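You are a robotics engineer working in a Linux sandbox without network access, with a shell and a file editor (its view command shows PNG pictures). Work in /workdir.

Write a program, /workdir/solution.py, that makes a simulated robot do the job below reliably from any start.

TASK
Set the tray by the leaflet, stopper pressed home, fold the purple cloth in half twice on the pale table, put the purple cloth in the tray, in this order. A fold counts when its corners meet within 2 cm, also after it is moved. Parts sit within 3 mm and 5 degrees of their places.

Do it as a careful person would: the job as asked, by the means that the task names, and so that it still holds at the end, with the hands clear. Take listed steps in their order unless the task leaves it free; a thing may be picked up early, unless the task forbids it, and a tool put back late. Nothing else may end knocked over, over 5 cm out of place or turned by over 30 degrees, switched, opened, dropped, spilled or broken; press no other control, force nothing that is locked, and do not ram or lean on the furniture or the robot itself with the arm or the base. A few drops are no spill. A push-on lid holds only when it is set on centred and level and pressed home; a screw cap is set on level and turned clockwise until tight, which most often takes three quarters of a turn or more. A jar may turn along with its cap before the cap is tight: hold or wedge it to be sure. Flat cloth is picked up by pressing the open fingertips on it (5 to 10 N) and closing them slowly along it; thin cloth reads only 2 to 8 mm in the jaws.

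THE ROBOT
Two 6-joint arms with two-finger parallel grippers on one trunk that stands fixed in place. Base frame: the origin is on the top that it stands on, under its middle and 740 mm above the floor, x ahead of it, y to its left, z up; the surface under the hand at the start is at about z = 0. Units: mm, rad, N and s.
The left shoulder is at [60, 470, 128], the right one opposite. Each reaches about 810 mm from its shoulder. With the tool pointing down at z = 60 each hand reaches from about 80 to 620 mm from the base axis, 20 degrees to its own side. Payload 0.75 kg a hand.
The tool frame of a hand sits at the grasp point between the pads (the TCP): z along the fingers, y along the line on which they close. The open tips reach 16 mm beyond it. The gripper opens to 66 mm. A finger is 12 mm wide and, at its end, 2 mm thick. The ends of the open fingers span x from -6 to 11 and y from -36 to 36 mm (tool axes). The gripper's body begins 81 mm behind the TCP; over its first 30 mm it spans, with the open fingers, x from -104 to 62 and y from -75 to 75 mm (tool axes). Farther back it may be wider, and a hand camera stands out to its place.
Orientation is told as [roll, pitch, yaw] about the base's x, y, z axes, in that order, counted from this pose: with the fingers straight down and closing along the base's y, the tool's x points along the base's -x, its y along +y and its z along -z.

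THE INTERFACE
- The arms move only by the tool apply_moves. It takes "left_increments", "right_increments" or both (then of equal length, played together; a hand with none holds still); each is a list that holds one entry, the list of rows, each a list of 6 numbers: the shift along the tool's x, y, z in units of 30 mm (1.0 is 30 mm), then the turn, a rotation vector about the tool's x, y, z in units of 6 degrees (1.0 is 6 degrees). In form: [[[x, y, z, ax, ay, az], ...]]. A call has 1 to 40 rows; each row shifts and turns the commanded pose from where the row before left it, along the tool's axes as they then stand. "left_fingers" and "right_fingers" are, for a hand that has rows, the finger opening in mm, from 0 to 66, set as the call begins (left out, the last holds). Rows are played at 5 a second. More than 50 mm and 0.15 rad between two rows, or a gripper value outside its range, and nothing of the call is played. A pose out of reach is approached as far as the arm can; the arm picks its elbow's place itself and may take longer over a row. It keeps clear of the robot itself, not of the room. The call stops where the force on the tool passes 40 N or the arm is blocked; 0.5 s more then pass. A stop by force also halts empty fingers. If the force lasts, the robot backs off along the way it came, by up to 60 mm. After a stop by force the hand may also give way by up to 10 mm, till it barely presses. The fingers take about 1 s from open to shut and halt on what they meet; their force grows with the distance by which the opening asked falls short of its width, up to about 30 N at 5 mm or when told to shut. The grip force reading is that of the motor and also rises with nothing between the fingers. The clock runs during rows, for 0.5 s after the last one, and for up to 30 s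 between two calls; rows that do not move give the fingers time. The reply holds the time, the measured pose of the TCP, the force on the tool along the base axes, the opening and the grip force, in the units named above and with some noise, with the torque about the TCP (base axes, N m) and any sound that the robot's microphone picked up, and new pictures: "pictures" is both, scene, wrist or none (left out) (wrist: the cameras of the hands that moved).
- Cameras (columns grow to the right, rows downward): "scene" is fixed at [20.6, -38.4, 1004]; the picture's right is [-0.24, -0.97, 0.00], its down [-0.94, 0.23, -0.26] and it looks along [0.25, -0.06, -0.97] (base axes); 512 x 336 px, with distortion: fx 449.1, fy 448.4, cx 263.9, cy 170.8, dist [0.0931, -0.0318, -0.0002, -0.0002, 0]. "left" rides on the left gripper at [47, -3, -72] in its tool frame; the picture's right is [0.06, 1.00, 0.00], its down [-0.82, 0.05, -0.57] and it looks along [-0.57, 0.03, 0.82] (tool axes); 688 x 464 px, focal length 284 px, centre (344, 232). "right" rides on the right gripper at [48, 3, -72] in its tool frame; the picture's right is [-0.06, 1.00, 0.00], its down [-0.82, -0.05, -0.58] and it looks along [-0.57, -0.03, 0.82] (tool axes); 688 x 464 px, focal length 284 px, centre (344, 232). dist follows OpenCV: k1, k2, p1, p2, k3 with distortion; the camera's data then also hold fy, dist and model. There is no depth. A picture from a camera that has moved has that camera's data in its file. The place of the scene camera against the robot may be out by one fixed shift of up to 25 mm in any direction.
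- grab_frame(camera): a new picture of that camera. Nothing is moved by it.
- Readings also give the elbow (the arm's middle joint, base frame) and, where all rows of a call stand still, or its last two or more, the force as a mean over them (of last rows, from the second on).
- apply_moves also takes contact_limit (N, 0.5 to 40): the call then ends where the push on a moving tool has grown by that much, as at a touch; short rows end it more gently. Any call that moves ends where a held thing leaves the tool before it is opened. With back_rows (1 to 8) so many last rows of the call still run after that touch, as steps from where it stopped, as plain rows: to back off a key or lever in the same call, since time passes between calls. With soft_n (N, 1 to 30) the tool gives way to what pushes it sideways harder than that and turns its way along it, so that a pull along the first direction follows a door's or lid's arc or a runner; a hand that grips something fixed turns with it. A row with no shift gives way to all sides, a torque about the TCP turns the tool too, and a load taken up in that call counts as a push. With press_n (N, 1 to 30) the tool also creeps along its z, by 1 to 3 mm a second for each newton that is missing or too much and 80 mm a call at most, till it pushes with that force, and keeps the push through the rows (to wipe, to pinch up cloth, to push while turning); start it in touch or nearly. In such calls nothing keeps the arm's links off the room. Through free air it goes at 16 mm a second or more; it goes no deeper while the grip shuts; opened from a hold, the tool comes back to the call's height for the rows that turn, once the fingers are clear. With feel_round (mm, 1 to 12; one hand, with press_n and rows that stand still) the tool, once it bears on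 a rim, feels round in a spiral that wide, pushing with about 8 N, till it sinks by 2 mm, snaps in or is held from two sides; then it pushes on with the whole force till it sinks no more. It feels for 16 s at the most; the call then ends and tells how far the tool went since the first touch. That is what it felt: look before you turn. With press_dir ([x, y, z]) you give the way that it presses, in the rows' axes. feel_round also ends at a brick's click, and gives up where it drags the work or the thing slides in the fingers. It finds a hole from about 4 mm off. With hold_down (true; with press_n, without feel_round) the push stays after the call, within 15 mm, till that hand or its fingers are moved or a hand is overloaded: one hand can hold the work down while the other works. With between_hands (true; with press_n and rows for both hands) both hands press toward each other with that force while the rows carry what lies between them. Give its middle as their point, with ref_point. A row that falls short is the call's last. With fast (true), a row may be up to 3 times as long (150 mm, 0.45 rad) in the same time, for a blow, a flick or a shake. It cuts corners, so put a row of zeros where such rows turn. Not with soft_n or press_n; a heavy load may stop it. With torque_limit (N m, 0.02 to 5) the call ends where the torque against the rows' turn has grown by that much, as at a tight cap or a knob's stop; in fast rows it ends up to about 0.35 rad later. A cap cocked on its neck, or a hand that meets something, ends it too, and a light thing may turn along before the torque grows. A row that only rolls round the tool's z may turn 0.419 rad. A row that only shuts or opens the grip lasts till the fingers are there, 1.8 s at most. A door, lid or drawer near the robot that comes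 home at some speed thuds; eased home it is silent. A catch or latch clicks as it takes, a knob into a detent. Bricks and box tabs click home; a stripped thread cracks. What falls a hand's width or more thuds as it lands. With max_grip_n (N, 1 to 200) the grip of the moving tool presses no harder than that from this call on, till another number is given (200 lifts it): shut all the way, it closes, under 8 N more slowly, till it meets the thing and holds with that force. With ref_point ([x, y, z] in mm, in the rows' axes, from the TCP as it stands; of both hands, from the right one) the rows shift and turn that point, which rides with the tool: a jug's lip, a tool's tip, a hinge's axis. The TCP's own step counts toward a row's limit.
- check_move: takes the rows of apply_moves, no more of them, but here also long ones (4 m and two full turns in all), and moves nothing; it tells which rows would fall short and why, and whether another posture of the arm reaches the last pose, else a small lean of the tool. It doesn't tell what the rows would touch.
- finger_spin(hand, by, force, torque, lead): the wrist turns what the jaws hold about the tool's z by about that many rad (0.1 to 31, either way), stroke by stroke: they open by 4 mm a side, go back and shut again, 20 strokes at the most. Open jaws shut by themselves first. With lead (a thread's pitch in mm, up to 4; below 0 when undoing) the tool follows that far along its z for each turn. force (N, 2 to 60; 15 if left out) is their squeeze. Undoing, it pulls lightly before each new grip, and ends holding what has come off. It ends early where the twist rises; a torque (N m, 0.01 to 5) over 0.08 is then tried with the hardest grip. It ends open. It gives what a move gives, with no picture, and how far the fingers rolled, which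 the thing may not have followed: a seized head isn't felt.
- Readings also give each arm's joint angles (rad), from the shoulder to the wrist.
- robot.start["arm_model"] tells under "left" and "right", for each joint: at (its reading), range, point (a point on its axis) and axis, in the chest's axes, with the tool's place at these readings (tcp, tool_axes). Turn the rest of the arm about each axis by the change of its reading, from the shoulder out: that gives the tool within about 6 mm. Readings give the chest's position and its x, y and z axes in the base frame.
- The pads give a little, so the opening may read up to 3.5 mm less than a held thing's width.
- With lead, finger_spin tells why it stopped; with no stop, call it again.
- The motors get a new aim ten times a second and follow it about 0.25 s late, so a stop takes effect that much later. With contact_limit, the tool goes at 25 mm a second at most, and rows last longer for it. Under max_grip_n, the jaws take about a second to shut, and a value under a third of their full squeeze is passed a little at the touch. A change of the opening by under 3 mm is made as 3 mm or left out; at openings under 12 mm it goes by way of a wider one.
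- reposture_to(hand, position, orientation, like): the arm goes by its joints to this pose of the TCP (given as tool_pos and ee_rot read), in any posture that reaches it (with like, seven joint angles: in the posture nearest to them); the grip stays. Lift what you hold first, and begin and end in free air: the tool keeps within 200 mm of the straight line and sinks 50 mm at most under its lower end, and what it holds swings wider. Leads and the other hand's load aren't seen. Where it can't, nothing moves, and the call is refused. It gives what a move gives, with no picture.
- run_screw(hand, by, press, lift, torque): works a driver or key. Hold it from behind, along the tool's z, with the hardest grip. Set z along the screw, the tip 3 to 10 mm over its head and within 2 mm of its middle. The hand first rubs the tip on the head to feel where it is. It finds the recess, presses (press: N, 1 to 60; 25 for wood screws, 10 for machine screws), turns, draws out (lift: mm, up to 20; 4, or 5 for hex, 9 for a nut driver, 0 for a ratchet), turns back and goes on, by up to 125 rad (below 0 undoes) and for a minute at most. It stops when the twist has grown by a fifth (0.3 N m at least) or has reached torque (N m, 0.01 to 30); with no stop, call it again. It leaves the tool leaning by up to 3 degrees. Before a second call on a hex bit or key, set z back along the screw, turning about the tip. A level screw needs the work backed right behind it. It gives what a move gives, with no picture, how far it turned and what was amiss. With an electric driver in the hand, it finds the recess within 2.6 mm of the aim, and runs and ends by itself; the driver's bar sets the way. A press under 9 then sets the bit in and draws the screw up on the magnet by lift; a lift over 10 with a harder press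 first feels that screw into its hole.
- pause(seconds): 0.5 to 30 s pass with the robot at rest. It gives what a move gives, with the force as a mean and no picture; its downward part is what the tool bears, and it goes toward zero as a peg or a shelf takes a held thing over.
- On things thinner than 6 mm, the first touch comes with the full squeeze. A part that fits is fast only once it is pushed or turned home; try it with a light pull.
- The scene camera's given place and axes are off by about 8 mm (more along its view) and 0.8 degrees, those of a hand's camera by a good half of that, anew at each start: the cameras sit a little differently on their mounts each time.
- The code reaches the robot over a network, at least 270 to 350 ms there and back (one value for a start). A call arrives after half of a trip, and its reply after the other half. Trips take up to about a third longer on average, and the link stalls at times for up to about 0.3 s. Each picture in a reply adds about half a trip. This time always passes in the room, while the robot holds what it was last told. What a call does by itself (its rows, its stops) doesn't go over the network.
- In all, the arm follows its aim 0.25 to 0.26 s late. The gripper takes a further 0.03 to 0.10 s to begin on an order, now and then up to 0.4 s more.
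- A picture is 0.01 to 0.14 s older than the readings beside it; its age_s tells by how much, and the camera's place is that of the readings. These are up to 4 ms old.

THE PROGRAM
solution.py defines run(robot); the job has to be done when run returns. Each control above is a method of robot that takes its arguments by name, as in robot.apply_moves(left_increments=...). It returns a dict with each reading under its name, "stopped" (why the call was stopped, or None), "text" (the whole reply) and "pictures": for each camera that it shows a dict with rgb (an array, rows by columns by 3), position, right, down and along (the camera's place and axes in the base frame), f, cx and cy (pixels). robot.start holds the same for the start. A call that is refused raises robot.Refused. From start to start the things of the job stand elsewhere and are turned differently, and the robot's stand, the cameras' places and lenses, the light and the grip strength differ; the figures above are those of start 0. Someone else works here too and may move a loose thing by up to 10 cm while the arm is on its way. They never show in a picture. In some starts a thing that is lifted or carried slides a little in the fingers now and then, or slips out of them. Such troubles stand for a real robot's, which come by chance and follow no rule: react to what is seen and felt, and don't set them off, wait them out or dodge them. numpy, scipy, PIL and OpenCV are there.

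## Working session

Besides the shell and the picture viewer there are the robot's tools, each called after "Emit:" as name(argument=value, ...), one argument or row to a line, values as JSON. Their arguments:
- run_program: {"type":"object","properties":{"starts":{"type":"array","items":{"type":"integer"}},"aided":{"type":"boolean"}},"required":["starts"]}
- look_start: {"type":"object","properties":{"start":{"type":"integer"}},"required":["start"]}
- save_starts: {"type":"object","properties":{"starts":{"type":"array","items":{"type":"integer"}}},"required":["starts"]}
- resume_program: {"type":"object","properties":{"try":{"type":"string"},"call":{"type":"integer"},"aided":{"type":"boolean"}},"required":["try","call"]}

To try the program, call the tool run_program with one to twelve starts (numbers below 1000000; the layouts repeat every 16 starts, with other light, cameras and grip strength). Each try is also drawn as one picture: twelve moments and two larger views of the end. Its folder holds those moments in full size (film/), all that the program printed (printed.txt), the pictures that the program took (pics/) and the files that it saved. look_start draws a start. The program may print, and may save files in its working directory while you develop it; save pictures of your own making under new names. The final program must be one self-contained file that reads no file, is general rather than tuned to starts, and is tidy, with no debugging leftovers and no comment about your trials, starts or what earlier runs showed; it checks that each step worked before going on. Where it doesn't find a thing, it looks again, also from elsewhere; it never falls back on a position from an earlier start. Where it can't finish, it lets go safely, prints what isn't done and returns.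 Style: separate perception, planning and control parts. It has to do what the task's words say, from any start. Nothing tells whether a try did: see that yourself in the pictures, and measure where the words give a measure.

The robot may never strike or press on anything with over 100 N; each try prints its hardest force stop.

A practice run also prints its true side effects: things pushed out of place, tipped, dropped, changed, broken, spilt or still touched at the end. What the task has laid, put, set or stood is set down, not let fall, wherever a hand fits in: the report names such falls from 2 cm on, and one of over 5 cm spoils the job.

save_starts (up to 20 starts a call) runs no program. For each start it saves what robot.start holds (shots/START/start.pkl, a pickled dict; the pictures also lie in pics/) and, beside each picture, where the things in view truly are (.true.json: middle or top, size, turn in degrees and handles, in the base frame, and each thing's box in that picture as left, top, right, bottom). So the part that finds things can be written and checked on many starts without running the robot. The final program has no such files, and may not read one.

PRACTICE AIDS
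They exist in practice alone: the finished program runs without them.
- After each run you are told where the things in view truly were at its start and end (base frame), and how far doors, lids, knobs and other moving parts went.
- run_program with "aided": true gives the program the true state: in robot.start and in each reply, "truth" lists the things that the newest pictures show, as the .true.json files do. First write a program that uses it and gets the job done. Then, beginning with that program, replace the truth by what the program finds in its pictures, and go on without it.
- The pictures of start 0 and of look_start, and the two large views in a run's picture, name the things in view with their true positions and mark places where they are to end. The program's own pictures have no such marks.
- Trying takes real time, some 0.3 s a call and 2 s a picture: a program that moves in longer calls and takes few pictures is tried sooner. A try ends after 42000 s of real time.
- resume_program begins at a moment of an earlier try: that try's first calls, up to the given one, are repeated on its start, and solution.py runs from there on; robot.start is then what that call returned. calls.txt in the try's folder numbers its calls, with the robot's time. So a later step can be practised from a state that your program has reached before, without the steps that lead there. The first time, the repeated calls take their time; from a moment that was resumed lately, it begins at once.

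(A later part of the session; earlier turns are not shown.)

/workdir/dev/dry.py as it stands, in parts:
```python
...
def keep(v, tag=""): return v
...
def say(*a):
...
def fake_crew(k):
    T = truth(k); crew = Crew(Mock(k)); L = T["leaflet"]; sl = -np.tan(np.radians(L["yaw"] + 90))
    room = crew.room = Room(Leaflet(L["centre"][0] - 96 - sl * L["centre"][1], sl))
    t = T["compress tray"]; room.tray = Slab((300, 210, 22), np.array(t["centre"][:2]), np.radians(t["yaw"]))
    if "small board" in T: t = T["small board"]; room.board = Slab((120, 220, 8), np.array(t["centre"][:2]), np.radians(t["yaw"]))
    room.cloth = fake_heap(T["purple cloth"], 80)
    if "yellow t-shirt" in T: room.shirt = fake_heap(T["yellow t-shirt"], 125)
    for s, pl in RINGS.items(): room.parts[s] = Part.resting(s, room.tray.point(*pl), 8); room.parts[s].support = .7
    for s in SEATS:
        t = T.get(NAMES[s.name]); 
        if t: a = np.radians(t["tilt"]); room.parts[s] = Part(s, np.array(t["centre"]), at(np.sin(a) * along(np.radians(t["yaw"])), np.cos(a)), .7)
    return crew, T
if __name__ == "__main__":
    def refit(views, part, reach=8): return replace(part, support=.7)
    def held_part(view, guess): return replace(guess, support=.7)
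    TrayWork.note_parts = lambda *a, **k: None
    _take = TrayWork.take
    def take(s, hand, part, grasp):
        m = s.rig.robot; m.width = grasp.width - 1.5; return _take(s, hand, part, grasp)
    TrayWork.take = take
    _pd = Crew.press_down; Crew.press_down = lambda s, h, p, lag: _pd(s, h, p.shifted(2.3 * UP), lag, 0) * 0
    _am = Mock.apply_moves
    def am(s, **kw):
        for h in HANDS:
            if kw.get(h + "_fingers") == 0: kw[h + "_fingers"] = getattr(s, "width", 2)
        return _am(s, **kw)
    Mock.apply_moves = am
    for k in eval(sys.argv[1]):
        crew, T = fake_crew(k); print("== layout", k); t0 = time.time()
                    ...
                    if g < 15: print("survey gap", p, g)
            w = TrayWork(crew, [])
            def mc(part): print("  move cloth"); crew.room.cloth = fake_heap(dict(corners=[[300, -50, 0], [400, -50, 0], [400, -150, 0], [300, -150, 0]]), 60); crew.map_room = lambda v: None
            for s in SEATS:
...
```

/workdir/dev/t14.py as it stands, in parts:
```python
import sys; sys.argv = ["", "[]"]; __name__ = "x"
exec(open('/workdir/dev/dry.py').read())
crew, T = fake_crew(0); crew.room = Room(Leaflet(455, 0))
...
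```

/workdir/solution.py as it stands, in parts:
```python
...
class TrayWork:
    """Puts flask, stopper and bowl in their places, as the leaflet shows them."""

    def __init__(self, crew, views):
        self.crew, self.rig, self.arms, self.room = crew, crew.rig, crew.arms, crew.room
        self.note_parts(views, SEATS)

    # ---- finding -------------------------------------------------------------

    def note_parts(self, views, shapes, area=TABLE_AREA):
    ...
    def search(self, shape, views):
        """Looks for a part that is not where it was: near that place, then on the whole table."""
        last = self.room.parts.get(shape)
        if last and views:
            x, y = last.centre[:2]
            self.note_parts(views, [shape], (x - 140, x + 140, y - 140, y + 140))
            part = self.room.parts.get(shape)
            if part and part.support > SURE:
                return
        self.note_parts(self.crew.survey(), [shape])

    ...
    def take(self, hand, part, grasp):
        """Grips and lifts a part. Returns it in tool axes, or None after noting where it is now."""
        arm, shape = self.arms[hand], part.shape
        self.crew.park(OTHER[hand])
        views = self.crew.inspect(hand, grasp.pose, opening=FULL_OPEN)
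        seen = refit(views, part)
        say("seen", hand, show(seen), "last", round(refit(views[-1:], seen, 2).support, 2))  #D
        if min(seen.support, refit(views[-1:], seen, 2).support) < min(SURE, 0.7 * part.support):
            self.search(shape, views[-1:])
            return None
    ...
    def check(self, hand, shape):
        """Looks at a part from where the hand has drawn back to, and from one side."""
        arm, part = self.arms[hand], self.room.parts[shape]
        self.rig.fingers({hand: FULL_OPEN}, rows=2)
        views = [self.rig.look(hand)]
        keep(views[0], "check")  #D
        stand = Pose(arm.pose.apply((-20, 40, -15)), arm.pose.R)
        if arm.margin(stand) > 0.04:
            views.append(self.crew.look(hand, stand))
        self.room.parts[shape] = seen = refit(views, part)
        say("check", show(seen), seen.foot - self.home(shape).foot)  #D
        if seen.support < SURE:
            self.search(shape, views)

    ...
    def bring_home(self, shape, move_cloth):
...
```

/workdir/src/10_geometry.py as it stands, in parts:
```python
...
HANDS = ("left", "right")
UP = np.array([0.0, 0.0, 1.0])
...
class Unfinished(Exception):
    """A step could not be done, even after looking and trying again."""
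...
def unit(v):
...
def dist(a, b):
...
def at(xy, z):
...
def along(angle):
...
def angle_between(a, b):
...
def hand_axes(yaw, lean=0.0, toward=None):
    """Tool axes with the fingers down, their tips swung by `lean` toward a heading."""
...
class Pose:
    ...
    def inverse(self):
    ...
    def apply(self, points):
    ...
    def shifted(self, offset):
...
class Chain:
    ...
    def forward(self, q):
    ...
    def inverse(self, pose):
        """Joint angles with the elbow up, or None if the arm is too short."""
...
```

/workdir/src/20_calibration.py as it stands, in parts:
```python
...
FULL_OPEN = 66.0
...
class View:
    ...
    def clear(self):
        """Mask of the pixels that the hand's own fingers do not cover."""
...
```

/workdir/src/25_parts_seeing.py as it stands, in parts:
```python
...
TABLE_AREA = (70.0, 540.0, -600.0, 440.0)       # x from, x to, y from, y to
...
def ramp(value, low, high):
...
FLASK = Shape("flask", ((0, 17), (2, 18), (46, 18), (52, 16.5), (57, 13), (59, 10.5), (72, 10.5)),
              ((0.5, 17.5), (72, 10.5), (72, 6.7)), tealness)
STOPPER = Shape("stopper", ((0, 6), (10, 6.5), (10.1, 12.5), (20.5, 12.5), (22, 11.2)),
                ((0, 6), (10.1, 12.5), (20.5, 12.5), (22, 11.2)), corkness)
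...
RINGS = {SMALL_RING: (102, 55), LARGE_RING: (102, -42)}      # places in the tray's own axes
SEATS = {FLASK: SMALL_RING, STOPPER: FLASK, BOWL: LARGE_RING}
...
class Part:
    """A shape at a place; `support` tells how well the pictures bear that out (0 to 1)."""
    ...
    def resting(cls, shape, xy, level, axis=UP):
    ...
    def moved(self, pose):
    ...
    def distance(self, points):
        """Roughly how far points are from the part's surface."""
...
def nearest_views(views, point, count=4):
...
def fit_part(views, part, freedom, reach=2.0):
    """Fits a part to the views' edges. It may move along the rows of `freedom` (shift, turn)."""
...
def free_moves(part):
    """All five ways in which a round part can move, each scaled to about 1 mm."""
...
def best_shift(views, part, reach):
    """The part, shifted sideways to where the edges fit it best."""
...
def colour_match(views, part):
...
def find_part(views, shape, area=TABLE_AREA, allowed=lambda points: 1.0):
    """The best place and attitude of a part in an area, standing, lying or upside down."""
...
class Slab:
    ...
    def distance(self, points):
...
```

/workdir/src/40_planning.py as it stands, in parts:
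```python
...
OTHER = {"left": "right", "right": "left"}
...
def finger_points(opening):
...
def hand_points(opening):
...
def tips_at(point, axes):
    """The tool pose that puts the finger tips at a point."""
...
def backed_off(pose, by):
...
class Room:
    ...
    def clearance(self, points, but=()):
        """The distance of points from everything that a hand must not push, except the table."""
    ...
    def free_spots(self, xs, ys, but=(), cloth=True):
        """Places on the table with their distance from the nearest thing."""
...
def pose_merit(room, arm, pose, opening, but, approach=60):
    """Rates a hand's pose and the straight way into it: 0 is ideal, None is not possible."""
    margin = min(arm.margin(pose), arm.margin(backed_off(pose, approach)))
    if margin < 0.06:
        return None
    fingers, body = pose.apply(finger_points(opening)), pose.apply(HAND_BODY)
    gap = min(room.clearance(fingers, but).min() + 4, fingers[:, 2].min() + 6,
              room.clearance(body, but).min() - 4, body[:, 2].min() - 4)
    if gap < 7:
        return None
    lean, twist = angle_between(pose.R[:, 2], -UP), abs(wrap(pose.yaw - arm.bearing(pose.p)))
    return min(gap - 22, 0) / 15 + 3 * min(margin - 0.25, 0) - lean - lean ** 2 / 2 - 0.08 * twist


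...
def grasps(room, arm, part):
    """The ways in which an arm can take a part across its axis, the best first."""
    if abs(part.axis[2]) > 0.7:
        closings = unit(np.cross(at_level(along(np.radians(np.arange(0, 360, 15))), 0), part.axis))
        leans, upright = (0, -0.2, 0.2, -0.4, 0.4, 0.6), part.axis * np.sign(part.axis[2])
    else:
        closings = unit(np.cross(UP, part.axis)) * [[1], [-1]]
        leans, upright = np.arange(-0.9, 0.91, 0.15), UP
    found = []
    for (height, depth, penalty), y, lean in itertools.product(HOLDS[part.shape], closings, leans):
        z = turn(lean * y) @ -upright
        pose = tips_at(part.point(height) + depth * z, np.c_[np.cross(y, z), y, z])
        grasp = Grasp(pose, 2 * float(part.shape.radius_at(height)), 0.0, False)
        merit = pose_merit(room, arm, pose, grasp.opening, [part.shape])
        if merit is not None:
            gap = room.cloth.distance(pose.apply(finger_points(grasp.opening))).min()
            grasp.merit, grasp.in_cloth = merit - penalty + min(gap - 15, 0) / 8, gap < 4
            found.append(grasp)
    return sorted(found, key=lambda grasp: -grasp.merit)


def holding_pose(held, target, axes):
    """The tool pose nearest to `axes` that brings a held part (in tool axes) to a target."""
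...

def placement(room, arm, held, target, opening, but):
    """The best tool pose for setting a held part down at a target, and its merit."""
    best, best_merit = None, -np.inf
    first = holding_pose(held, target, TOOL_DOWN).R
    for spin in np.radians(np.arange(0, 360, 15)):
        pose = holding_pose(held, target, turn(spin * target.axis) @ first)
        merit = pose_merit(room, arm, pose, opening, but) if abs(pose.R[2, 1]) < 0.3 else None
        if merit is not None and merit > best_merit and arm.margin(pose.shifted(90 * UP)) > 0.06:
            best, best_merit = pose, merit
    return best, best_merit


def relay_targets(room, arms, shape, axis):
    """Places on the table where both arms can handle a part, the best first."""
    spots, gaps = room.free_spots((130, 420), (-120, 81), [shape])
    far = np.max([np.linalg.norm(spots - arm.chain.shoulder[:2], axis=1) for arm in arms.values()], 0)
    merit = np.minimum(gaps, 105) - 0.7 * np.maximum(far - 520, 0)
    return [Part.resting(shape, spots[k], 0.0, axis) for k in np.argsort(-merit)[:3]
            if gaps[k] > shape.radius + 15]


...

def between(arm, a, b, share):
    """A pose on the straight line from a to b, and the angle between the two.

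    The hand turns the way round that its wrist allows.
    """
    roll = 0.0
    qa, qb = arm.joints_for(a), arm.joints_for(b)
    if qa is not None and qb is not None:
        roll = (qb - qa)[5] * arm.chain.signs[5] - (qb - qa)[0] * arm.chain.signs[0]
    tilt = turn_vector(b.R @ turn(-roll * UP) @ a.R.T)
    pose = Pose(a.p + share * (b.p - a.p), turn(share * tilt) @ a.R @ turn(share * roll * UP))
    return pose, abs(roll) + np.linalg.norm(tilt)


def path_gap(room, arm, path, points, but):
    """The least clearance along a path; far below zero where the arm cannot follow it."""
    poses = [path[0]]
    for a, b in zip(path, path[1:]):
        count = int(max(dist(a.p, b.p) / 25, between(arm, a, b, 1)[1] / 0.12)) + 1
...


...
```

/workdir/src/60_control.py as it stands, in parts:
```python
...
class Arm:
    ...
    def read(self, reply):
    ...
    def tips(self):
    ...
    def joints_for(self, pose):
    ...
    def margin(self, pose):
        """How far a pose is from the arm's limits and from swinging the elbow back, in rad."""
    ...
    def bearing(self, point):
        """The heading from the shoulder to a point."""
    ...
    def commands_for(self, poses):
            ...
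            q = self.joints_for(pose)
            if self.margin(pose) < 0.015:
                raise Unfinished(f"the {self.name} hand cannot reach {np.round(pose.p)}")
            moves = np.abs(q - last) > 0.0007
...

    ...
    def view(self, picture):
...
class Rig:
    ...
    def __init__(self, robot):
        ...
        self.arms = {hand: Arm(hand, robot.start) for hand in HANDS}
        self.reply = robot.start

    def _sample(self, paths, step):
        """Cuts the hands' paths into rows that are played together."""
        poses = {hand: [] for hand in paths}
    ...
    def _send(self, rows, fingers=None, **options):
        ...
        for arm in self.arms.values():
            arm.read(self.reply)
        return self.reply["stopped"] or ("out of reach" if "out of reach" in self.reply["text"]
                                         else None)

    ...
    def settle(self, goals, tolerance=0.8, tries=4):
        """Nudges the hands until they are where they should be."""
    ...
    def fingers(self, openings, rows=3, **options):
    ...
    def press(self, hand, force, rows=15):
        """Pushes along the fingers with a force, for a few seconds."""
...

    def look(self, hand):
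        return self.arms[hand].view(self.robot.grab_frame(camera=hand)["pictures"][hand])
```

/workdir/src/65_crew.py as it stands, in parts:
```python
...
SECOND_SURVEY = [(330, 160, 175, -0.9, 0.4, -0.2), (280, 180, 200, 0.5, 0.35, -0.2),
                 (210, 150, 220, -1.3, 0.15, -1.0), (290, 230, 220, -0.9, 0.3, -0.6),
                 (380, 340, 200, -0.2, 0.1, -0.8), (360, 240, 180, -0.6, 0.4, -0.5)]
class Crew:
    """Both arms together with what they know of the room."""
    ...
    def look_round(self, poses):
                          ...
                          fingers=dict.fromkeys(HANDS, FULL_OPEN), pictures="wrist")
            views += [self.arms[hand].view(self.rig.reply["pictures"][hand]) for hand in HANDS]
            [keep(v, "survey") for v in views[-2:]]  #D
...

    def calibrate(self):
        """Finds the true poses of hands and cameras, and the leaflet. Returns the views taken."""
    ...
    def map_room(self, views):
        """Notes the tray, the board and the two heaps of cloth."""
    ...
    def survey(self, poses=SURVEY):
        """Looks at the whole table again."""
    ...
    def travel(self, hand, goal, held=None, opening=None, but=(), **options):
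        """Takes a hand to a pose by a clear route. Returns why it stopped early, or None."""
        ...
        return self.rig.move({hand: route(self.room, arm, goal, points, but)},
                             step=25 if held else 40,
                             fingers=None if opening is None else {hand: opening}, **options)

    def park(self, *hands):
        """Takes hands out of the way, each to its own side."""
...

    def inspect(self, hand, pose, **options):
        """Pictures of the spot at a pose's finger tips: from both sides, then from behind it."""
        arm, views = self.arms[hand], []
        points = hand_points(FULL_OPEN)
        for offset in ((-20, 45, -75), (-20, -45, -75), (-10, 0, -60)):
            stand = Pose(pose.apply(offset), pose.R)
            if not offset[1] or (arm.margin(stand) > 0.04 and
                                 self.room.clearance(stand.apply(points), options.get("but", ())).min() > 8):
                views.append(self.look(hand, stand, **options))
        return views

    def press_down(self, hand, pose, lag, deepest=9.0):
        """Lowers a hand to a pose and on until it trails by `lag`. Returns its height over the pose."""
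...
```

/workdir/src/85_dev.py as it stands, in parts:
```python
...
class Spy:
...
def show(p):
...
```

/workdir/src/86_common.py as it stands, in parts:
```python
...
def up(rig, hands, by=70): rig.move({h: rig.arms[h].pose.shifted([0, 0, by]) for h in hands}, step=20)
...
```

```bash
cd /workdir && cut -c1-150 runs/028_start5/log.txt | head -32; echo; cut -c1-150 runs/028_start15/log.txt | grep -v over
```

```text
8 t=25 cal True Leaflet(foot=np.float64(528.0), slant=np.float64(0.010000000000000231)) 279 [0.9 2.7]
8 t=25 0.772 0.595 (small ring [370 -527 8.3] tilt 0 sup 0.60 large ring [277 -489 11.8] tilt 0 sup 0.58)
8 t=25 found flask [236 308 16.8] tilt 91 sup 0.74 | err [2.2 -0.5 -1.2] 90
8 t=25 found stopper [307 185 20.1] tilt 1 sup 0.70 | err [1.5 -0.0 -0.9] 0
8 t=25 found bowl [448 -67 18.9] tilt 0 sup 0.66 | err [0.9 -2.1 -2.1] 0
8 t=25 plan flask (left -1.23 36 False -1.7 [0.0 0.0 -1.0] [140 95 17.5] 1.6)
12 t=58 seen left flask [236 308 16.1] tilt 90 sup 0.74 | err [1.8 -0.7 -1.9] 90 last 0.73
18 t=68 gripped [-0.6 0.7 -0.9] 34.4 32.5
21 t=77 held [-1.7 0.0 1.6] [-0.4 -0.0 6.5] 0.74
23 t=80   over 6 [0.3 0.6 5.9]
24 t=82 lowered 0 [0.9 -1.5 1.0] [-1.4 4.4 0.5] 34.2
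30 t=92 check flask [131 60 16.3] tilt 89 sup 0.76 | err [0.0 0.5 -1.7] 90 [-228 622 12.5]
30 t=92 plan flask (right -0.53 36 False 1.3 [0.0 0.0 -1.0] [140 95 17.5] 1.6)
34 t=106 seen right flask [132 72 15.8] tilt 89 sup 0.00 | err [50 38 -1.2] 91 last 0
34 t=106 found flask [84 35 18.3] tilt 86 sup 0.71 | err [2.4 1.1 1.3] 91
34 t=106 plan flask (left -1.49 36 False 0.7 [-0.4 -0.4 -0.8] [130 -40 0.0] 0)
38 t=121 seen left flask [80 32 15.8] tilt 94 sup 0.48 | err [-2.0 -1.7 -1.2] 91 last 0.59
44 t=132 gripped [0.2 -0.3 -0.5] 34 33.5
47 t=142 held [-7.5 0.7 -2.1] [17.1 -0.0 -14.4] 0.59
48 t=147 held [-7.6 -2.1 3.4] [-1.2 0.0 0.7] 0.65
49 t=149 held [-0.3 0.5 0.1] [-0.2 -0.0 0.1] 0.67
53 t=155   over 6 [0.2 -0.5 6.8]
54 t=157 lowered 0 [1.1 -2.1 4.6] [1.0 -0.9 7.9] 33.8
60 t=167 check flask [132 -56 44] tilt 24 sup 0.34 | err [16.1 36 26.9] 92 [-240 457 7.6]
60 t=167 found flask [116 -94 16.3] tilt 92 sup 0.77 | err [0.1 -1.7 -0.7] 92
60 t=167 plan flask (left -0.55 36 False -1.7 [0.0 0.0 -1.0] [140 75 17.5] 1.6)
61 t=173 seen left flask [116 -94 14.6] tilt 95 sup 0.73 | err [0.1 -1.6 -2.4] 92 last 0.73
67 t=184 gripped [0.8 0.3 1.5] 34.6 33
70 t=193 held [0.0 -0.2 4.6] [-0.3 0.0 4.1] 0.76
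72 t=196   over 6 [-0.2 0.4 6.6]
73 t=198 lowered 0 [0.9 0.5 -0.3] [0.0 -1.6 2.3] 34.6
79 t=208 check flask [131 38 15.3] tilt 91 sup 0.75 | err [-0.3 0.3 -1.7] 92 [-229 600 12.7]

8 t=24 cal True Leaflet(foot=np.float64(542.0), slant=np.float64(0.010000000000000231)) 329 [0.8 2.6]
8 t=24 0.789 0.649 (small ring [379 -455 8.6] tilt 0 sup 0.66 large ring [283 -467 10.4] tilt 0 sup 0.60)
8 t=24 found flask [474 -33 14.1] tilt 91 sup 0.67 | err [1.8 -1.8 -2.9] 91
8 t=24 found stopper [316 232 19.4] tilt 0 sup 0.75 | err [2.4 -1.1 -1.6] 0
8 t=24 found bowl [207 245 27.5] tilt 0 sup 0.73 | err [1.3 -0.6 -1.5] 0
8 t=24 plan flask (right -1.27 36 False -3.5 [0.3 -0.1 -1.0] [160 -5.5 17.5] 1.6)
11 t=52 seen right flask [472 -32 12.9] tilt 90 sup 0.74 | err [0.2 -0.7 -4.1] 91 last 0.71
16 t=61 gripped [-0.6 -0.1 0.1] 33.9 32.9
17 t=63   [stop] stopped in row 4 (right hand): the held thing left the tool; the commanded pose is now the measured one ()
17 t=63 take failed None [-1.8 1.1 29.3] 0
21 t=69 found flask [466 -29.3 12.2] tilt 90 sup 0.72 | err [0.4 -1.3 -4.8] 91
21 t=69 plan flask (right -2.14 36 False -3.5 [0.3 -0.1 -1.0] [160 -5.5 17.5] 1.6)
23 t=74 seen right flask [466 -29.0 13.0] tilt 90 sup 0.73 | err [0.4 -1.0 -4.0] 91 last 0.71
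31 t=87 gripped [-0.5 -0.1 -2.3] 33.9 33
34 t=95 held [1.5 -0.4 -3.9] [-0.5 -0.0 1.6] 0.66
35 t=96 held [0.0 0.1 0.0] [-0.0 -0.0 -0.0] 0.66
38 t=101 lowered 0 [-0.4 0.0 -2.4] [0.6 0.7 8.4] 33.9
44 t=111 check flask [149 -40 14.4] tilt 90 sup 0.75 | err [0.6 1.2 -2.6] 91 [-220 450 10.9]
44 t=111 plan flask (right -2.6 36 False 1.3 [0.2 0.7 -0.6] [150 -40 0.0] 0)
47 t=128 seen right flask [149 -39 15.1] tilt 91 sup 0.71 | err [1.2 2.1 -1.9] 91 last 0.71
53 t=138 gripped [1.1 0.2 -0.3] 33.9 33.5
57 t=154 held [0.9 1.2 1.2] [-1.6 -0.0 -1.2] 0.7
58 t=156 held [-0.5 0.0 -0.1] [0.8 -0.0 0.6] 0.68
62 t=161 lowered 0 [0.8 -0.6 -2.6] [4.2 3.3 8.8] 33.9
68 t=171 check flask [152 -42 32] tilt 0 sup 0.71 | err [0.8 0.3 -3.9] 0 [-227 413 -7.5]
68 t=171 plan flask (right -0 36 False 1.3 [0.0 0.0 -1.0] [379 -455 3.6] 0)
71 t=183 seen right flask [152 -41 34] tilt 0 sup 0.73 | err [0.9 1.0 -2.5] 0 last 0.73
79 t=196 gripped [0.2 -1.4 -2.4] 34.6 32.6
83 t=207 seat small ring [378 -453 11.4] tilt 0 sup 0.72 [-1.0 2.0 2.8]
84 t=209 held [0.2 -0.2 0.3] [0.0 -0.0 0.0] 0.63
91 t=219 lowered 0 [0.3 -1.0 0.0] [-0.6 1.1 8.9] 34.6
97 t=227 check flask [379 -454 42] tilt 0 sup 0.75 | err [-1.7 -0.6 -2.0] 0 [1.1 -0.4 -0.4]
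97 t=227 plan stopper (left -0.31 25 False -0.8 [0.0 -0.0 -1.0] [150 -40 0.0] 0)
101 t=237 seen left stopper [316 232 20.3] tilt 0 sup 0.73 | err [2.2 -1.2 -0.7] 0 last 0.68
107 t=247 gripped [0.1 0.1 -0.4] 23.1 33.4
110 t=254 held [-0.0 0.0 0.2] [-0.6 -0.0 0.0] 0.63
116 t=262 lowered 0 [0.1 -0.7 0.0] [-0.2 -1.5 5.0] 23.1
122 t=272 check stopper [151 -41 12.0] tilt 0 sup 0.62 | err [0.7 -0.8 1.0] 0 [-229 413 -67]
122 t=272 plan stopper (right -0.14 25 False 1.3 [0.0 0.0 -1.0] [379 -454 68] 0)
126 t=284 seen right stopper [151 -39 9.4] tilt 0 sup 0.54 | err [0.9 1.3 -1.6] 0 last 0.54
132 t=294 gripped [-1.2 -0.1 -1.4] 23.1 33.2
136 t=305 seat flask [380 -454 42] tilt 0 sup 0.75 | err [-1.5 -0.6 -2.3] 0 [0.2 0.0 -0.2]
137 t=308 held [0.7 0.0 3.7] [-1.4 0.0 0.0] 0.56
138 t=309 held [-0.1 -0.2 0.3] [0.2 0.0 -0.0] 0.54
145 t=319   [snd] heard: snap
145 t=319 lowered 0 [1.8 0.1 1.9] [1.1 0.9 18.3] 23.1
151 t=328 check stopper [380 -453 82] tilt 8 sup 0.70 | err [-1.3 -0.0 1.1] 0 [1.0 -0.8 3.5]
151 t=328 plan stopper (right -0.44 25 False -0.5 [-0.1 -0.0 -1.0] [380 -454 68] 0)
154 t=336 seen right stopper [380 -453 81] tilt 0 sup 0.70 | err [-1.3 -0.2 0.1] 0 last 0.7
158 t=343 gripped [-0.5 -0.9 -0.3] 23.1 33.2
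162 t=352 seat flask [378 -450 37] tilt 8 sup 0.00 | err [-23.3 4.3 -62] 1 [-1.8 3.9 -5.1]
163 t=358   [snd] heard: pop
164 t=359 held [1.4 -1.5 8.3] [4.4 0.0 1.1] 0.43
165 t=361 held [-2.7 -4.4 1.5] [6.6 -0.0 2.3] 0.36
166 t=362 held [-1.4 4.7 -0.4] [13.7 0.0 8.2] 0.39
170 t=368 lowered 0 [0.1 0.1 -9.1] [0.7 3.6 2.9] 24.1
```

```bash
cd /workdir && ls runs/028_start5 | grep -E "held|check" | head -12; ls runs/028_start7 | grep -E "check"; grep -n "^4[4-9]\|^5[0-7]" runs/028_start5/calls.txt | cut -c1-120 | head -3; python3 mont.py v/a.png 3 0.7 $(ls runs/028_start5/d*held* | sed -n 2,4p) $(ls runs/028_start5/d*check* | sed -n 2p) $(ls runs/028_start7/d*check* | sed -n '1p;4p')
```

```text
d020_held_left.png
d021_check_left.png
d029_held_left.png
d030_held_left.png
d031_held_left.png
d032_check_left.png
d035_held_left.png
d036_check_left.png
d041_held_right.png
d042_check_right.png
d046_held_right.png
d047_check_right.png
d021_check_left.png
d030_check_right.png
d036_check_left.png
d045_check_right.png
d047_check_right.png
d049_check_right.png
d055_check_left.png
d063_check_right.png
44:44 131.5 s apply_moves
45:45 133.2 s apply_moves
46:46 140.8 s apply_moves
```

View /workdir/v/a.png

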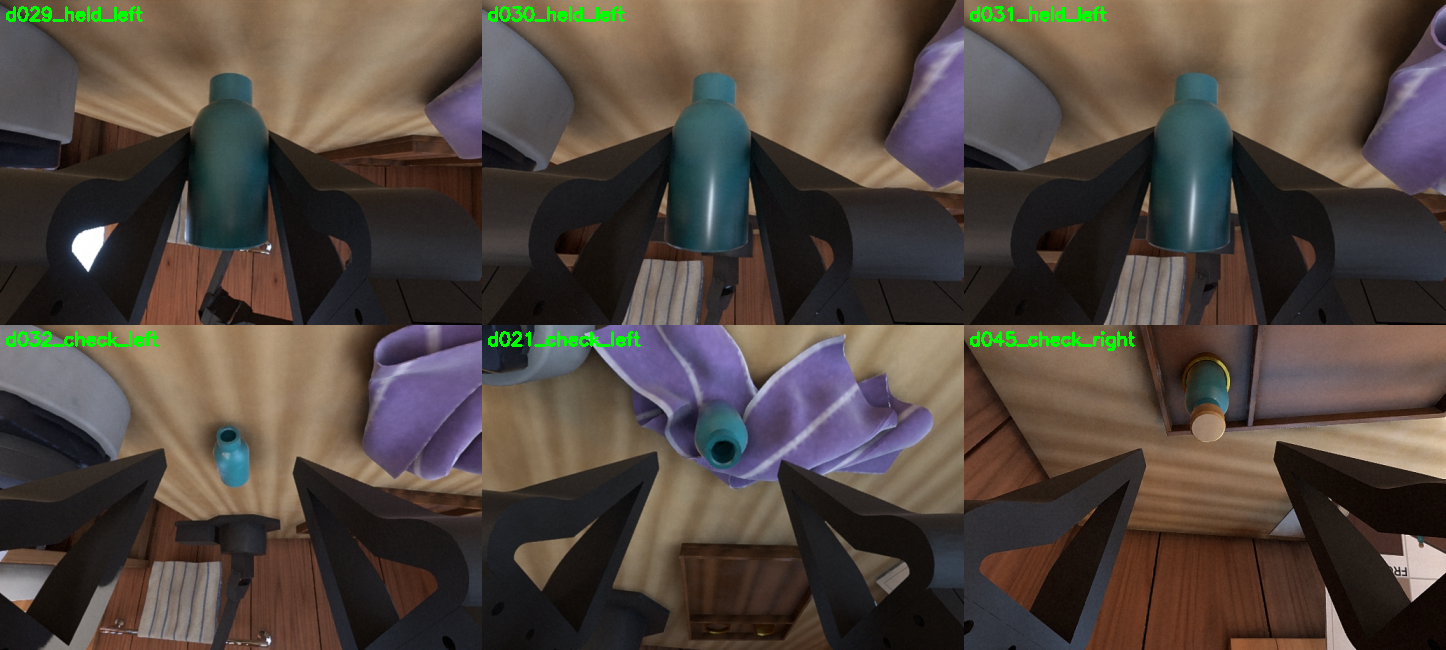

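```bash
cd /workdir && python3 - <<'E'
p='/workdir/src/25_parts_seeing.py'; s=open(p).read()
i=s.index("def refit("); j=s.index("def held_part")
s=s[:i]+'''def refit(views, part, reach=8):
    """A part that is known to be near a place, fitted anew. One that stands is set plumb."""
    if part.shape in RINGS:
        return fit_part(views, best_shift(views, part, reach), np.eye(6)[:3])
    guesses = [part] + [replace(part, axis=-part.axis)] * (part.tilt > 1)
    part = max((fit_part(views, best_shift(views, guess, reach), free_moves(guess), 3.0)
                for guess in guesses), key=lambda fit: fit.support)
    plumb = fit_part(views, Part(part.shape, part.centre), np.eye(6)[:3], 1.5)
    if part.tilt < 0.05 or part.tilt < 0.16 and plumb.support > part.support - 0.05:
        part = plumb
    part.support *= ramp(colour_match(views, part), 0.0, 0.4)
    return part


'''+s[j:]
open(p,'w').write(s)

p='/workdir/src/40_planning.py'; s=open(p).read()
s=s.replace('''            gap = room.cloth.distance(pose.apply(finger_points(grasp.opening))).min()
            grasp.merit, grasp.in_cloth = merit - penalty + min(gap - 15, 0) / 8, gap < 4
''','''            gap = room.cloth.distance(pose.apply(finger_points(grasp.opening))).min()
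            nearness = ramp(gap, 15, 0) * (1 + max(65 - pose.p[2], 0) / 12)
            grasp.merit, grasp.in_cloth = merit - penalty - nearness, gap < 4
''')
s=s.replace("    if margin < 0.06:\n        return None","    if margin < 0.09:\n        return None")
i=s.index("def relay_targets"); j=s.index("def between(")
s=s[:i]+'''def relay_spots(room, arms, shape):
    """A few free places on the table that both arms reach, the best first."""
    spots, gaps = room.free_spots((130, 460), (-140, 101), [shape])
    far = np.max([np.linalg.norm(spots - arm.chain.shoulder[:2], axis=1) for arm in arms.values()], 0)
    chosen = []
    for k in np.argsort(0.7 * np.maximum(far - 520, 0) - np.minimum(gaps, 105)):
        if gaps[k] > shape.radius + 15 and all(dist(spots[k], other) > 55 for other in chosen):
            chosen.append(spots[k])
    return chosen[:3]


@dataclass
class Move:
    hand: str
    grasp: Grasp
    target: Part
    merit: float


def best_move(room, arms, part, targets, hands=HANDS, steepest=np.pi):
    """The best way to take a part and set it down at one of the targets, or None."""
    choices = [(hand, grasp) for hand in hands for grasp in grasps(room, arms[hand], part)
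               if angle_between(grasp.pose.R[:, 2], -part.axis) < steepest]
    choices.sort(key=lambda choice: -choice[1].merit)
    best = None
    for (hand, grasp), target in itertools.product(choices[:110], targets):
        if best and grasp.merit < best.merit + 0.3:
            break
        pose, merit = placement(room, arms[hand], part.moved(grasp.pose.inverse()), target,
                                grasp.opening)
        if pose and (not best or grasp.merit + merit > best.merit + 0.15):
            best = Move(hand, grasp, target, grasp.merit + merit)
    return best


def plan_move(room, arms, part, home):
    """The next move that brings a part nearer to its home, or None.

    Only the right arm reaches the tray. A part that it cannot take from above is first stood up
    between the arms; failing that, it is laid there in a way that lets it be stood up.
    """
    spots = relay_spots(room, arms, part.shape)
    standing = [Part.resting(part.shape, spot, 0) for spot in spots]
    direct = best_move(room, arms, part, [home], ["right"], 0.45)
    relay = best_move(room, arms, part, standing)
    if direct and (not relay or direct.grasp.merit > relay.grasp.merit - 1.0):
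        return direct
    if relay:
        return relay
    lying = [Part.resting(part.shape, spot, 0, at(along(angle), 0))
             for spot in spots[:2] for angle in np.radians([-130, -90, -50, 50, 90, 130])]
    sequels = [(best_move(room, arms, target, standing[:1]), target) for target in lying]
    sequels = sorted((-sequel.merit, k) for k, (sequel, _) in enumerate(sequels) if sequel)
    return next(filter(None, (best_move(room, arms, part, [lying[k]]) for _, k in sequels)), None)


'''.replace('''    sequels = [(best_move(room, arms, target, standing[:1]), target) for target in lying]
    sequels = sorted((-sequel.merit, k) for k, (sequel, _) in enumerate(sequels) if sequel)
    return next(filter(None, (best_move(room, arms, part, [lying[k]]) for _, k in sequels)), None)
''','''    sequels = [best_move(room, arms, target, standing[:1]) for target in lying]
    order = sorted((-sequel.merit, k) for k, sequel in enumerate(sequels) if sequel)
    return next(filter(None, (best_move(room, arms, part, [lying[k]]) for _, k in order)), None)
''')+s[j:]
s=s.replace("def placement(room, arm, held, target, opening, but):","def placement(room, arm, held, target, opening):").replace('''    best, best_merit = None, -np.inf
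    first =''','''    best, best_merit, but = None, -np.inf, [held.shape, SEATS[held.shape]]
    first =''')
i=s.index("def path_gap(")
s=s[:i]+'''def raised(arm, pose, level):
    """The pose lifted to a level, and drawn toward the shoulder if the arm is too short for that."""
    inward = -at(along(arm.bearing(pose.p)), 0)
    lifted = [pose.shifted(max(level - pose.p[2], 0) * UP + pull * inward) for pull in range(0, 120, 15)]
    return next((pose for pose in lifted if arm.margin(pose) > 0.05), pose)


def sweep(arm, a, b):
    """Poses from a to b that lie on a straight line in the joint angles."""
    qa, qb = arm.joints_for(a) + arm.offsets, arm.joints_for(b) + arm.offsets
    count = int(max(dist(a.p, b.p) / 32, np.abs(qb - qa).sum() / 0.2, between(arm, a, b, 1)[1] / 0.11))
    return [arm.chain.forward(q) for q in np.linspace(qa, qb, count + 2)[1:]]


def route(room, arm, goal, points, but=()):
    """A path up, across and down to a goal: the lowest that keeps points of the tool clear."""
    if arm.margin(goal) < 0.02:
        raise Unfinished(f"the {arm.name} hand cannot reach {np.round(goal.p)}")
    start, best, best_gap = arm.pose, None, -np.inf
    for level in (0, 60, 90, 120, 150, 180, 210):
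        above = raised(arm, start, level)
        across = [above] + sweep(arm, above, raised(arm, goal, level))
        swept = np.array([pose.apply(points) for pose in across])
        gap = min(room.clearance(swept, but).min(), swept[..., 2].min(),
                  room.cloth.distance(swept).min())
        if gap > best_gap + 1:
            best, best_gap = across, gap
        if gap > 15:
            break
    return best[dist(best[0].p, start.p) < 1:] + [goal] * (dist(best[-1].p, goal.p) > 1)


'''
open(p,'w').write(s)

p='/workdir/src/65_crew.py'; s=open(p).read()
i=s.index("    def inspect("); j=s.index("    def press_down")
s=s[:i]+'''    def inspect(self, hand, pose, **options):
        """Pictures of the spot at a pose's finger tips: from both sides, then from behind it."""
        arm, points = self.arms[hand], hand_points(FULL_OPEN)
        stands = [Pose(pose.apply((-20, aside, -75)), pose.R) for aside in (45, -45)]
        stands = [stand for stand in stands if arm.margin(stand) > 0.05
                  and self.room.clearance(stand.apply(points)).min() > 8]
        return [self.look(hand, stand, **options) for stand in stands + [backed_off(pose, 60)]]

'''+s[j:]
s=s.replace("step=25 if held else 40","step=35 if held else 45")
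open(p,'w').write(s)

p='/workdir/src/60_control.py'; s=open(p).read()
s=s.replace('''        self.reply = robot.start

''','''        self.reply = robot.start
        self.sounds = []

''').replace('''            arm.read(self.reply)
        return self.reply["stopped"]''','''            arm.read(self.reply)
        self.sounds += [line for line in self.reply["text"].splitlines() if "heard" in line]
        return self.reply["stopped"]''')
s=s.replace('''            if self.margin(pose) < 0.015:
                raise''','''            if q is None or self.chain.margin(q) < 0.0 or self.margin(pose) < -0.05:
                raise''')
open(p,'w').write(s)
E
cat > src/70_tray_work.py <<'E'
# =============================================================================
# Control: setting the tray
# =============================================================================

SURE = 0.42         # support from which a fit is believed


class TrayWork:
    """Puts flask, stopper and bowl in their places, as the leaflet shows them."""

    def __init__(self, crew, views):
        self.crew, self.rig, self.arms, self.room = crew, crew.rig, crew.arms, crew.room
        self.stopper_tight = False
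        self.note_parts(views)

    # ---- finding -------------------------------------------------------------

    def note_part(self, views, shape, area=TABLE_AREA):
        """Records where the views show a part; if they do not show it, it is forgotten."""
        def allowed(points):
            return (self.room.leaflet.distance(points) > 5) & (np.hypot(*points.T[:2]) > 70)

        found = [find_part(views, shape, area, allowed)]
        if SEATS[shape] in self.room.parts:
            home = self.home(shape)
            found.append(refit(nearest_views(views, home.centre), home, 4))
        self.room.parts.pop(shape, None)
        part = max(filter(None, found), key=lambda part: part.support, default=None)
        if part and part.support > 0.2:
            self.room.parts[shape] = part
        say("found", show(part))  #D
        return bool(part) and part.support > SURE

    def note_parts(self, views):
        for shape in SEATS:
            self.note_part(views, shape)

    def search(self, shape, views):
        """Looks for a part that is not where it was: near that place, then on the whole table."""
        x, y = self.room.parts[shape].centre[:2]
        if not self.note_part(views, shape, (x - 140, x + 140, y - 140, y + 140)):
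            self.note_parts(self.crew.survey())

    def home(self, shape):
        seat = self.room.parts[SEATS[shape]]
        foot = seat.top - 10 * UP if shape is STOPPER else seat.foot
        return Part(shape, foot + shape.height / 2 * UP)

    def is_seated(self, shape):
        """Whether a part was last seen upright in its seat."""
        part = self.room.parts.get(shape)
        if not part or part.support < SURE or SEATS[shape] not in self.room.parts:
            return False
        off = part.centre - self.home(shape).centre
        aside, above, tilt = (4.0, 9.0, 0.25) if shape is STOPPER else (3.0, 5.5, 0.08)
        return np.hypot(*off[:2]) < aside and off[2] < above and part.tilt < tilt

    # ---- taking and putting --------------------------------------------------

    def holds(self, hand, grasp):
        return abs(self.arms[hand].opening + 1.5 - grasp.width) < 4.5

    def take(self, hand, part, grasp):
        """Grips and lifts a part. Returns it in tool axes, or None after noting where it is now."""
        arm, shape = self.arms[hand], part.shape
        self.crew.park(OTHER[hand])
        views = self.crew.inspect(hand, grasp.pose, opening=FULL_OPEN)
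        seen = refit(views, part)
        say("seen", hand, show(seen), "last", refit(views[-1:], seen, 2).support)  #D
        if min(seen.support, refit(views[-1:], seen, 2).support) < min(SURE, 0.7 * part.support):
            self.search(shape, views[-1:])
            return None
        self.room.parts[shape] = seen
        if angle_between(seen.axis, part.axis) > 0.2 or self.is_seated(shape):
            return None
        pose = holding_pose(part.moved(grasp.pose.inverse()), seen, grasp.pose.R)
        near = backed_off(pose, min(shape.height / 2 + 18, 45))
        self.rig.move({hand: near}, fingers={hand: grasp.opening}, rest=2)
        self.rig.settle({hand: near}, 1.0, 3)
        stop = self.rig.move({hand: pose}, step=8)
        self.rig.settle({hand: pose}, 0.9, 2)
        if not stop and dist(arm.pose.p, pose.p) < 4:
            held = seen.moved(arm.pose.inverse())
            self.rig.fingers({hand: 0})
            say("gripped", arm.pose.p - pose.p, arm.opening, arm.grip)  #D
            if self.holds(hand, grasp):
                self.rig.move({hand: arm.pose.shifted(25 * UP)}, step=10, pictures="wrist")
            if self.holds(hand, grasp):
                return self.see_held(hand, Part(shape, held.centre * (1, 0, 1),
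                                                unit(held.axis * (1, 0, 1))))
        say("take failed", stop, arm.pose.p - pose.p, arm.opening)  #D
        self.let_go(hand, grasp)
        self.check(hand, shape)
        return None

    def see_held(self, hand, held):
        """How a part sits in the fingers by now, from the picture of the last move."""
        seen = held_part(self.rig.picture(hand), held)
        keep(self.rig.picture(hand), "held"); say("held", seen.centre - held.centre, np.degrees(seen.axis - held.axis), seen.support)  #D
        return seen if seen.support > 0.3 else held

    def let_go(self, hand, grasp):
        arm = self.arms[hand]
        self.rig.fingers({hand: min(arm.opening + 8, grasp.opening)}, rows=2)
        self.rig.fingers({hand: grasp.opening}, rows=1)
        self.rig.move({hand: backed_off(arm.pose, 55)}, step=15)

    def lower(self, hand, held, grasp, target, exactly):
        """Sets a held part down from just above a target until it bears.

        Returns the part in tool axes and how far above the target it has stopped.
        """
        arm = self.arms[hand]
        for _ in range(3):
            self.rig.move({hand: holding_pose(held, target, arm.pose.R).shifted(15 * UP)},
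                          step=15, pictures="wrist")
            if not self.holds(hand, grasp):
                return held, 0.0
            before, held = held, self.see_held(hand, held)
            if dist(before.foot, held.foot) < 3:
                break
        pose = holding_pose(held, target, arm.pose.R)
        for height, tolerance in ((13, 0.6), (6, 1.5))[not exactly:]:
            self.rig.move({hand: pose.shifted(height * UP)}, step=4)
            self.rig.settle({hand: pose.shifted(height * UP)}, tolerance)
        height = self.crew.press_down(hand, pose, 1.8)
        say("lowered", arm.pose.p - pose.p, arm.force, arm.opening)  #D
        return held, height

    def put_home(self, hand, held, grasp):
        """Tries to set a held part into its seat. Returns the part in tool axes, and the outcome."""
        arm, shape, kind = self.arms[hand], held.shape, SEATS[held.shape]
        for _ in range(3):
            pose = placement(self.room, arm, held, self.home(shape), grasp.opening)[0]
            if pose is None or angle_between(pose.R[:, 2], -UP) > 0.7:
                break
            seat = refit(self.crew.inspect(hand, pose, held=held), self.room.parts[kind])
            say("seat", show(seat), seat.centre - self.room.parts[kind].centre)  #D
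            if not self.holds(hand, grasp) or seat.support < SURE or seat.tilt > 0.08:
                break
            self.room.parts[kind] = seat
            held, height = self.lower(hand, held, grasp, self.home(shape), True)
            if height < (7 if shape is STOPPER else 4) or self.snapped():
                return held, True
            self.rig.move({hand: arm.pose.shifted(15 * UP)}, step=8)
        return held, False

    def put_down(self, hand, held, grasp, targets):
        """Sets a held part on the table at the first target that works, else where it is."""
        arm = self.arms[hand]
        for target in targets:
            pose = placement(self.room, arm, held, target, grasp.opening)[0]
            if pose:
                self.crew.travel(hand, pose.shifted(25 * UP), held)
                return self.lower(hand, held, grasp, target, False)[0]
        self.crew.press_down(hand, arm.pose.shifted(-25 * UP), 1.8, 100)
        return held

    def check(self, hand, shape):
        """Looks at a part from where the hand has drawn back to, and from one side."""
        arm = self.arms[hand]
        self.rig.fingers({hand: FULL_OPEN}, rows=2, pictures="wrist")
        views = [self.rig.picture(hand)]
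        keep(views[0], "check")  #D
        stands = [Pose(arm.pose.apply((-20, aside, -15)), arm.pose.R) for aside in (50, -50)]
        views += [self.crew.look(hand, stand) for stand in stands if arm.margin(stand) > 0.05][:2]
        seen = refit(views, self.room.parts[shape])
        say("check", show(seen), seen.centre - self.home(shape).centre)  #D
        if seen.support > SURE:
            self.room.parts[shape] = seen
        else:
            self.search(shape, views)

    def snapped(self):
        """Whether the stopper has been heard to snap in since it was last taken."""
        self.stopper_tight |= any("snap" in sound for sound in self.rig.sounds)
        return self.stopper_tight

    # ---- the steps -----------------------------------------------------------

    def move_part(self, part, move):
        hand, grasp, shape = move.hand, move.grasp, part.shape
        homeward = dist(move.target.centre, self.home(shape).centre) < 1
        held = self.take(hand, part, grasp)
        if not held:
            return
        if shape is STOPPER:
            self.rig.sounds, self.stopper_tight = [], False
        held, seated = self.put_home(hand, held, grasp) if homeward else (held, False)
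        if not seated and self.holds(hand, grasp):
            spots = relay_spots(self.room, self.arms, shape)
            held = self.put_down(hand, held, grasp, [move.target] * (not homeward)
                                 + [Part.resting(shape, spot, 0) for spot in spots])
        lost = not self.holds(hand, grasp)
        self.room.parts[shape] = held.moved(self.arms[hand].pose)
        self.let_go(hand, grasp)
        if lost or homeward and not seated:
            self.note_parts(self.crew.survey())
        else:
            self.check(hand, shape)

    def press_stopper(self):
        """Presses the stopper with the shut finger tips, and feels whether it is home."""
        arm, top = self.arms["right"], self.room.parts[STOPPER].top
        pose = tips_at(top, hand_axes(arm.bearing(top)))
        self.crew.travel("right", pose.shifted(25 * UP), opening=8)
        self.rig.settle({"right": pose.shifted(8 * UP)})
        self.crew.press_down("right", pose, 1.5)
        self.rig.press("right", 26)
        proud = arm.tips[2] - self.home(STOPPER).top[2]
        self.stopper_tight = self.snapped() or proud < 3.2
        say("pressed", arm.pose.p - pose.p, arm.force, proud, self.stopper_tight)  #D
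        self.rig.move({"right": pose.shifted(55 * UP)}, step=10)
        self.check("right", STOPPER)

    def next_part(self):
        """The first part in the leaflet's order that is not yet in its place, or None."""
        return next((shape for shape in SEATS if not self.is_seated(shape)
                     or shape is STOPPER and not self.snapped()), None)

    def set_tray(self, move_cloth):
        cloth_moves = 0
        for _ in range(30):
            shape = self.next_part()
            if shape is None:
                return
            if self.is_seated(shape):
                self.press_stopper()
                continue
            part = self.room.parts.get(shape)
            move = part and plan_move(self.room, self.arms, part, self.home(shape))
            say("plan", shape.name, move and (move.hand, move.merit, move.grasp.width, move.grasp.in_cloth, move.grasp.pose.yaw, move.grasp.pose.R[:, 2], move.target.centre, move.target.tilt))  #D
            hindered = not move or shape is not FLASK and (move.grasp.in_cloth or part.support < SURE)
            if hindered and cloth_moves < 3 and (not part or self.room.cloth.distance(part.centre) < 60):
                cloth_moves += 1
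                move_cloth(part)
                self.note_parts(self.crew.survey())
            elif move:
                self.move_part(part, move)
            else:
                self.note_parts(self.crew.survey(SECOND_SURVEY))
        raise Unfinished(f"the {self.next_part().name} is not in its place")


E
python3 - <<'E'
p='/workdir/src/60_control.py'; s=open(p).read()
s=s.replace('''    def look(self, hand):''','''    def picture(self, hand):
        """The view that came with the last reply."""
        return self.arms[hand].view(self.reply["pictures"][hand])

    def look(self, hand):''')
open(p,'w').write(s)
p='/workdir/src/65_crew.py'; s=open(p).read()
s=s.replace('self.arms[hand].view(self.rig.reply["pictures"][hand])','self.rig.picture(hand)')
open(p,'w').write(s)
p='/workdir/dev/dry.py'; s=open(p).read()
s=s.replace("TrayWork.note_parts = ","TrayWork.note_parts = TrayWork.note_part = ").replace("lambda s, h, p, lag: _pd","lambda s, h, p, lag, d=0: _pd")
s=s.replace('''            for s in SEATS:
                if s in crew.room.parts: w.bring_home(s, mc)
                if s is STOPPER and s in crew.room.parts: w.press_stopper()
''','''            w.set_tray(mc)
''').replace("; crew.map_room = lambda v: None","").replace("w = TrayWork(crew, [])","w = TrayWork(crew, []); crew.map_room = lambda v: None")
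open(p,'w').write(s)
E
cat > dev/r1.py <<'E'
def run(robot):
    robot = Spy(robot); crew = Crew(robot); views = crew.calibrate(); crew.map_room(views)
    work = TrayWork(crew, views)
    def move_cloth(part): raise Unfinished("cloth in the way")
    work.set_tray(move_cloth)
    crew.park(*HANDS)
E
timeout 570 python3 dev/dry.py "range(16)" none 2>&1 | cut -c1-170 | paste - - ; python3 dev/dry.py "[5,7,15]" flask
```

```text
== layout 0	  ok rows 921 t 4
== layout 1	  ok rows 812 t 3
== layout 2	  ok rows 892 t 5
== layout 3	  ok rows 925 t 5
== layout 4	  ok rows 928 t 6
== layout 5	  ok rows 972 t 6
== layout 6	  ok rows 934 t 6
== layout 7	  ok rows 1013 t 6
== layout 8	  ok rows 909 t 6
== layout 9	  ok rows 1033 t 6
== layout 10	  ok rows 1025 t 7
== layout 11	  ok rows 927 t 5
== layout 12	  ok rows 904 t 6
== layout 13	  ok rows 832 t 4
== layout 14	  ok rows 825 t 4
== layout 15	  ok rows 1183 t 20
== layout 5
plan flask (left -4.45 21 False -0.157 [-0.3 0.0 -1.0] [130 -40 36] 0)
plan flask (right -0.661 36 False 1.31 [0.0 -0.0 -1.0] [372 -524 44] 0)
  ok rows 972 t 6
== layout 7
plan flask (left -1.47 21 False -2.09 [0.0 0.0 -1.0] [150 -40 36] 0)
plan flask (right -0.48 36 False 1.31 [-0.0 -0.0 -1.0] [363 -423 44] 0)
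  ok rows 1013 t 7
== layout 15
plan flask (right -2.78 21 False 1.17 [0.1 0.3 -1.0] [150 40 17.7] 1.57)
plan flask (left -2.86 36 False -0.872 [0.4 -0.5 -0.7] [150 40 36] 0)
plan flask (right -0.499 36 False 1.31 [0.0 -0.0 -1.0] [383 -452 44] 0)
  ok rows 1183 t 21
```

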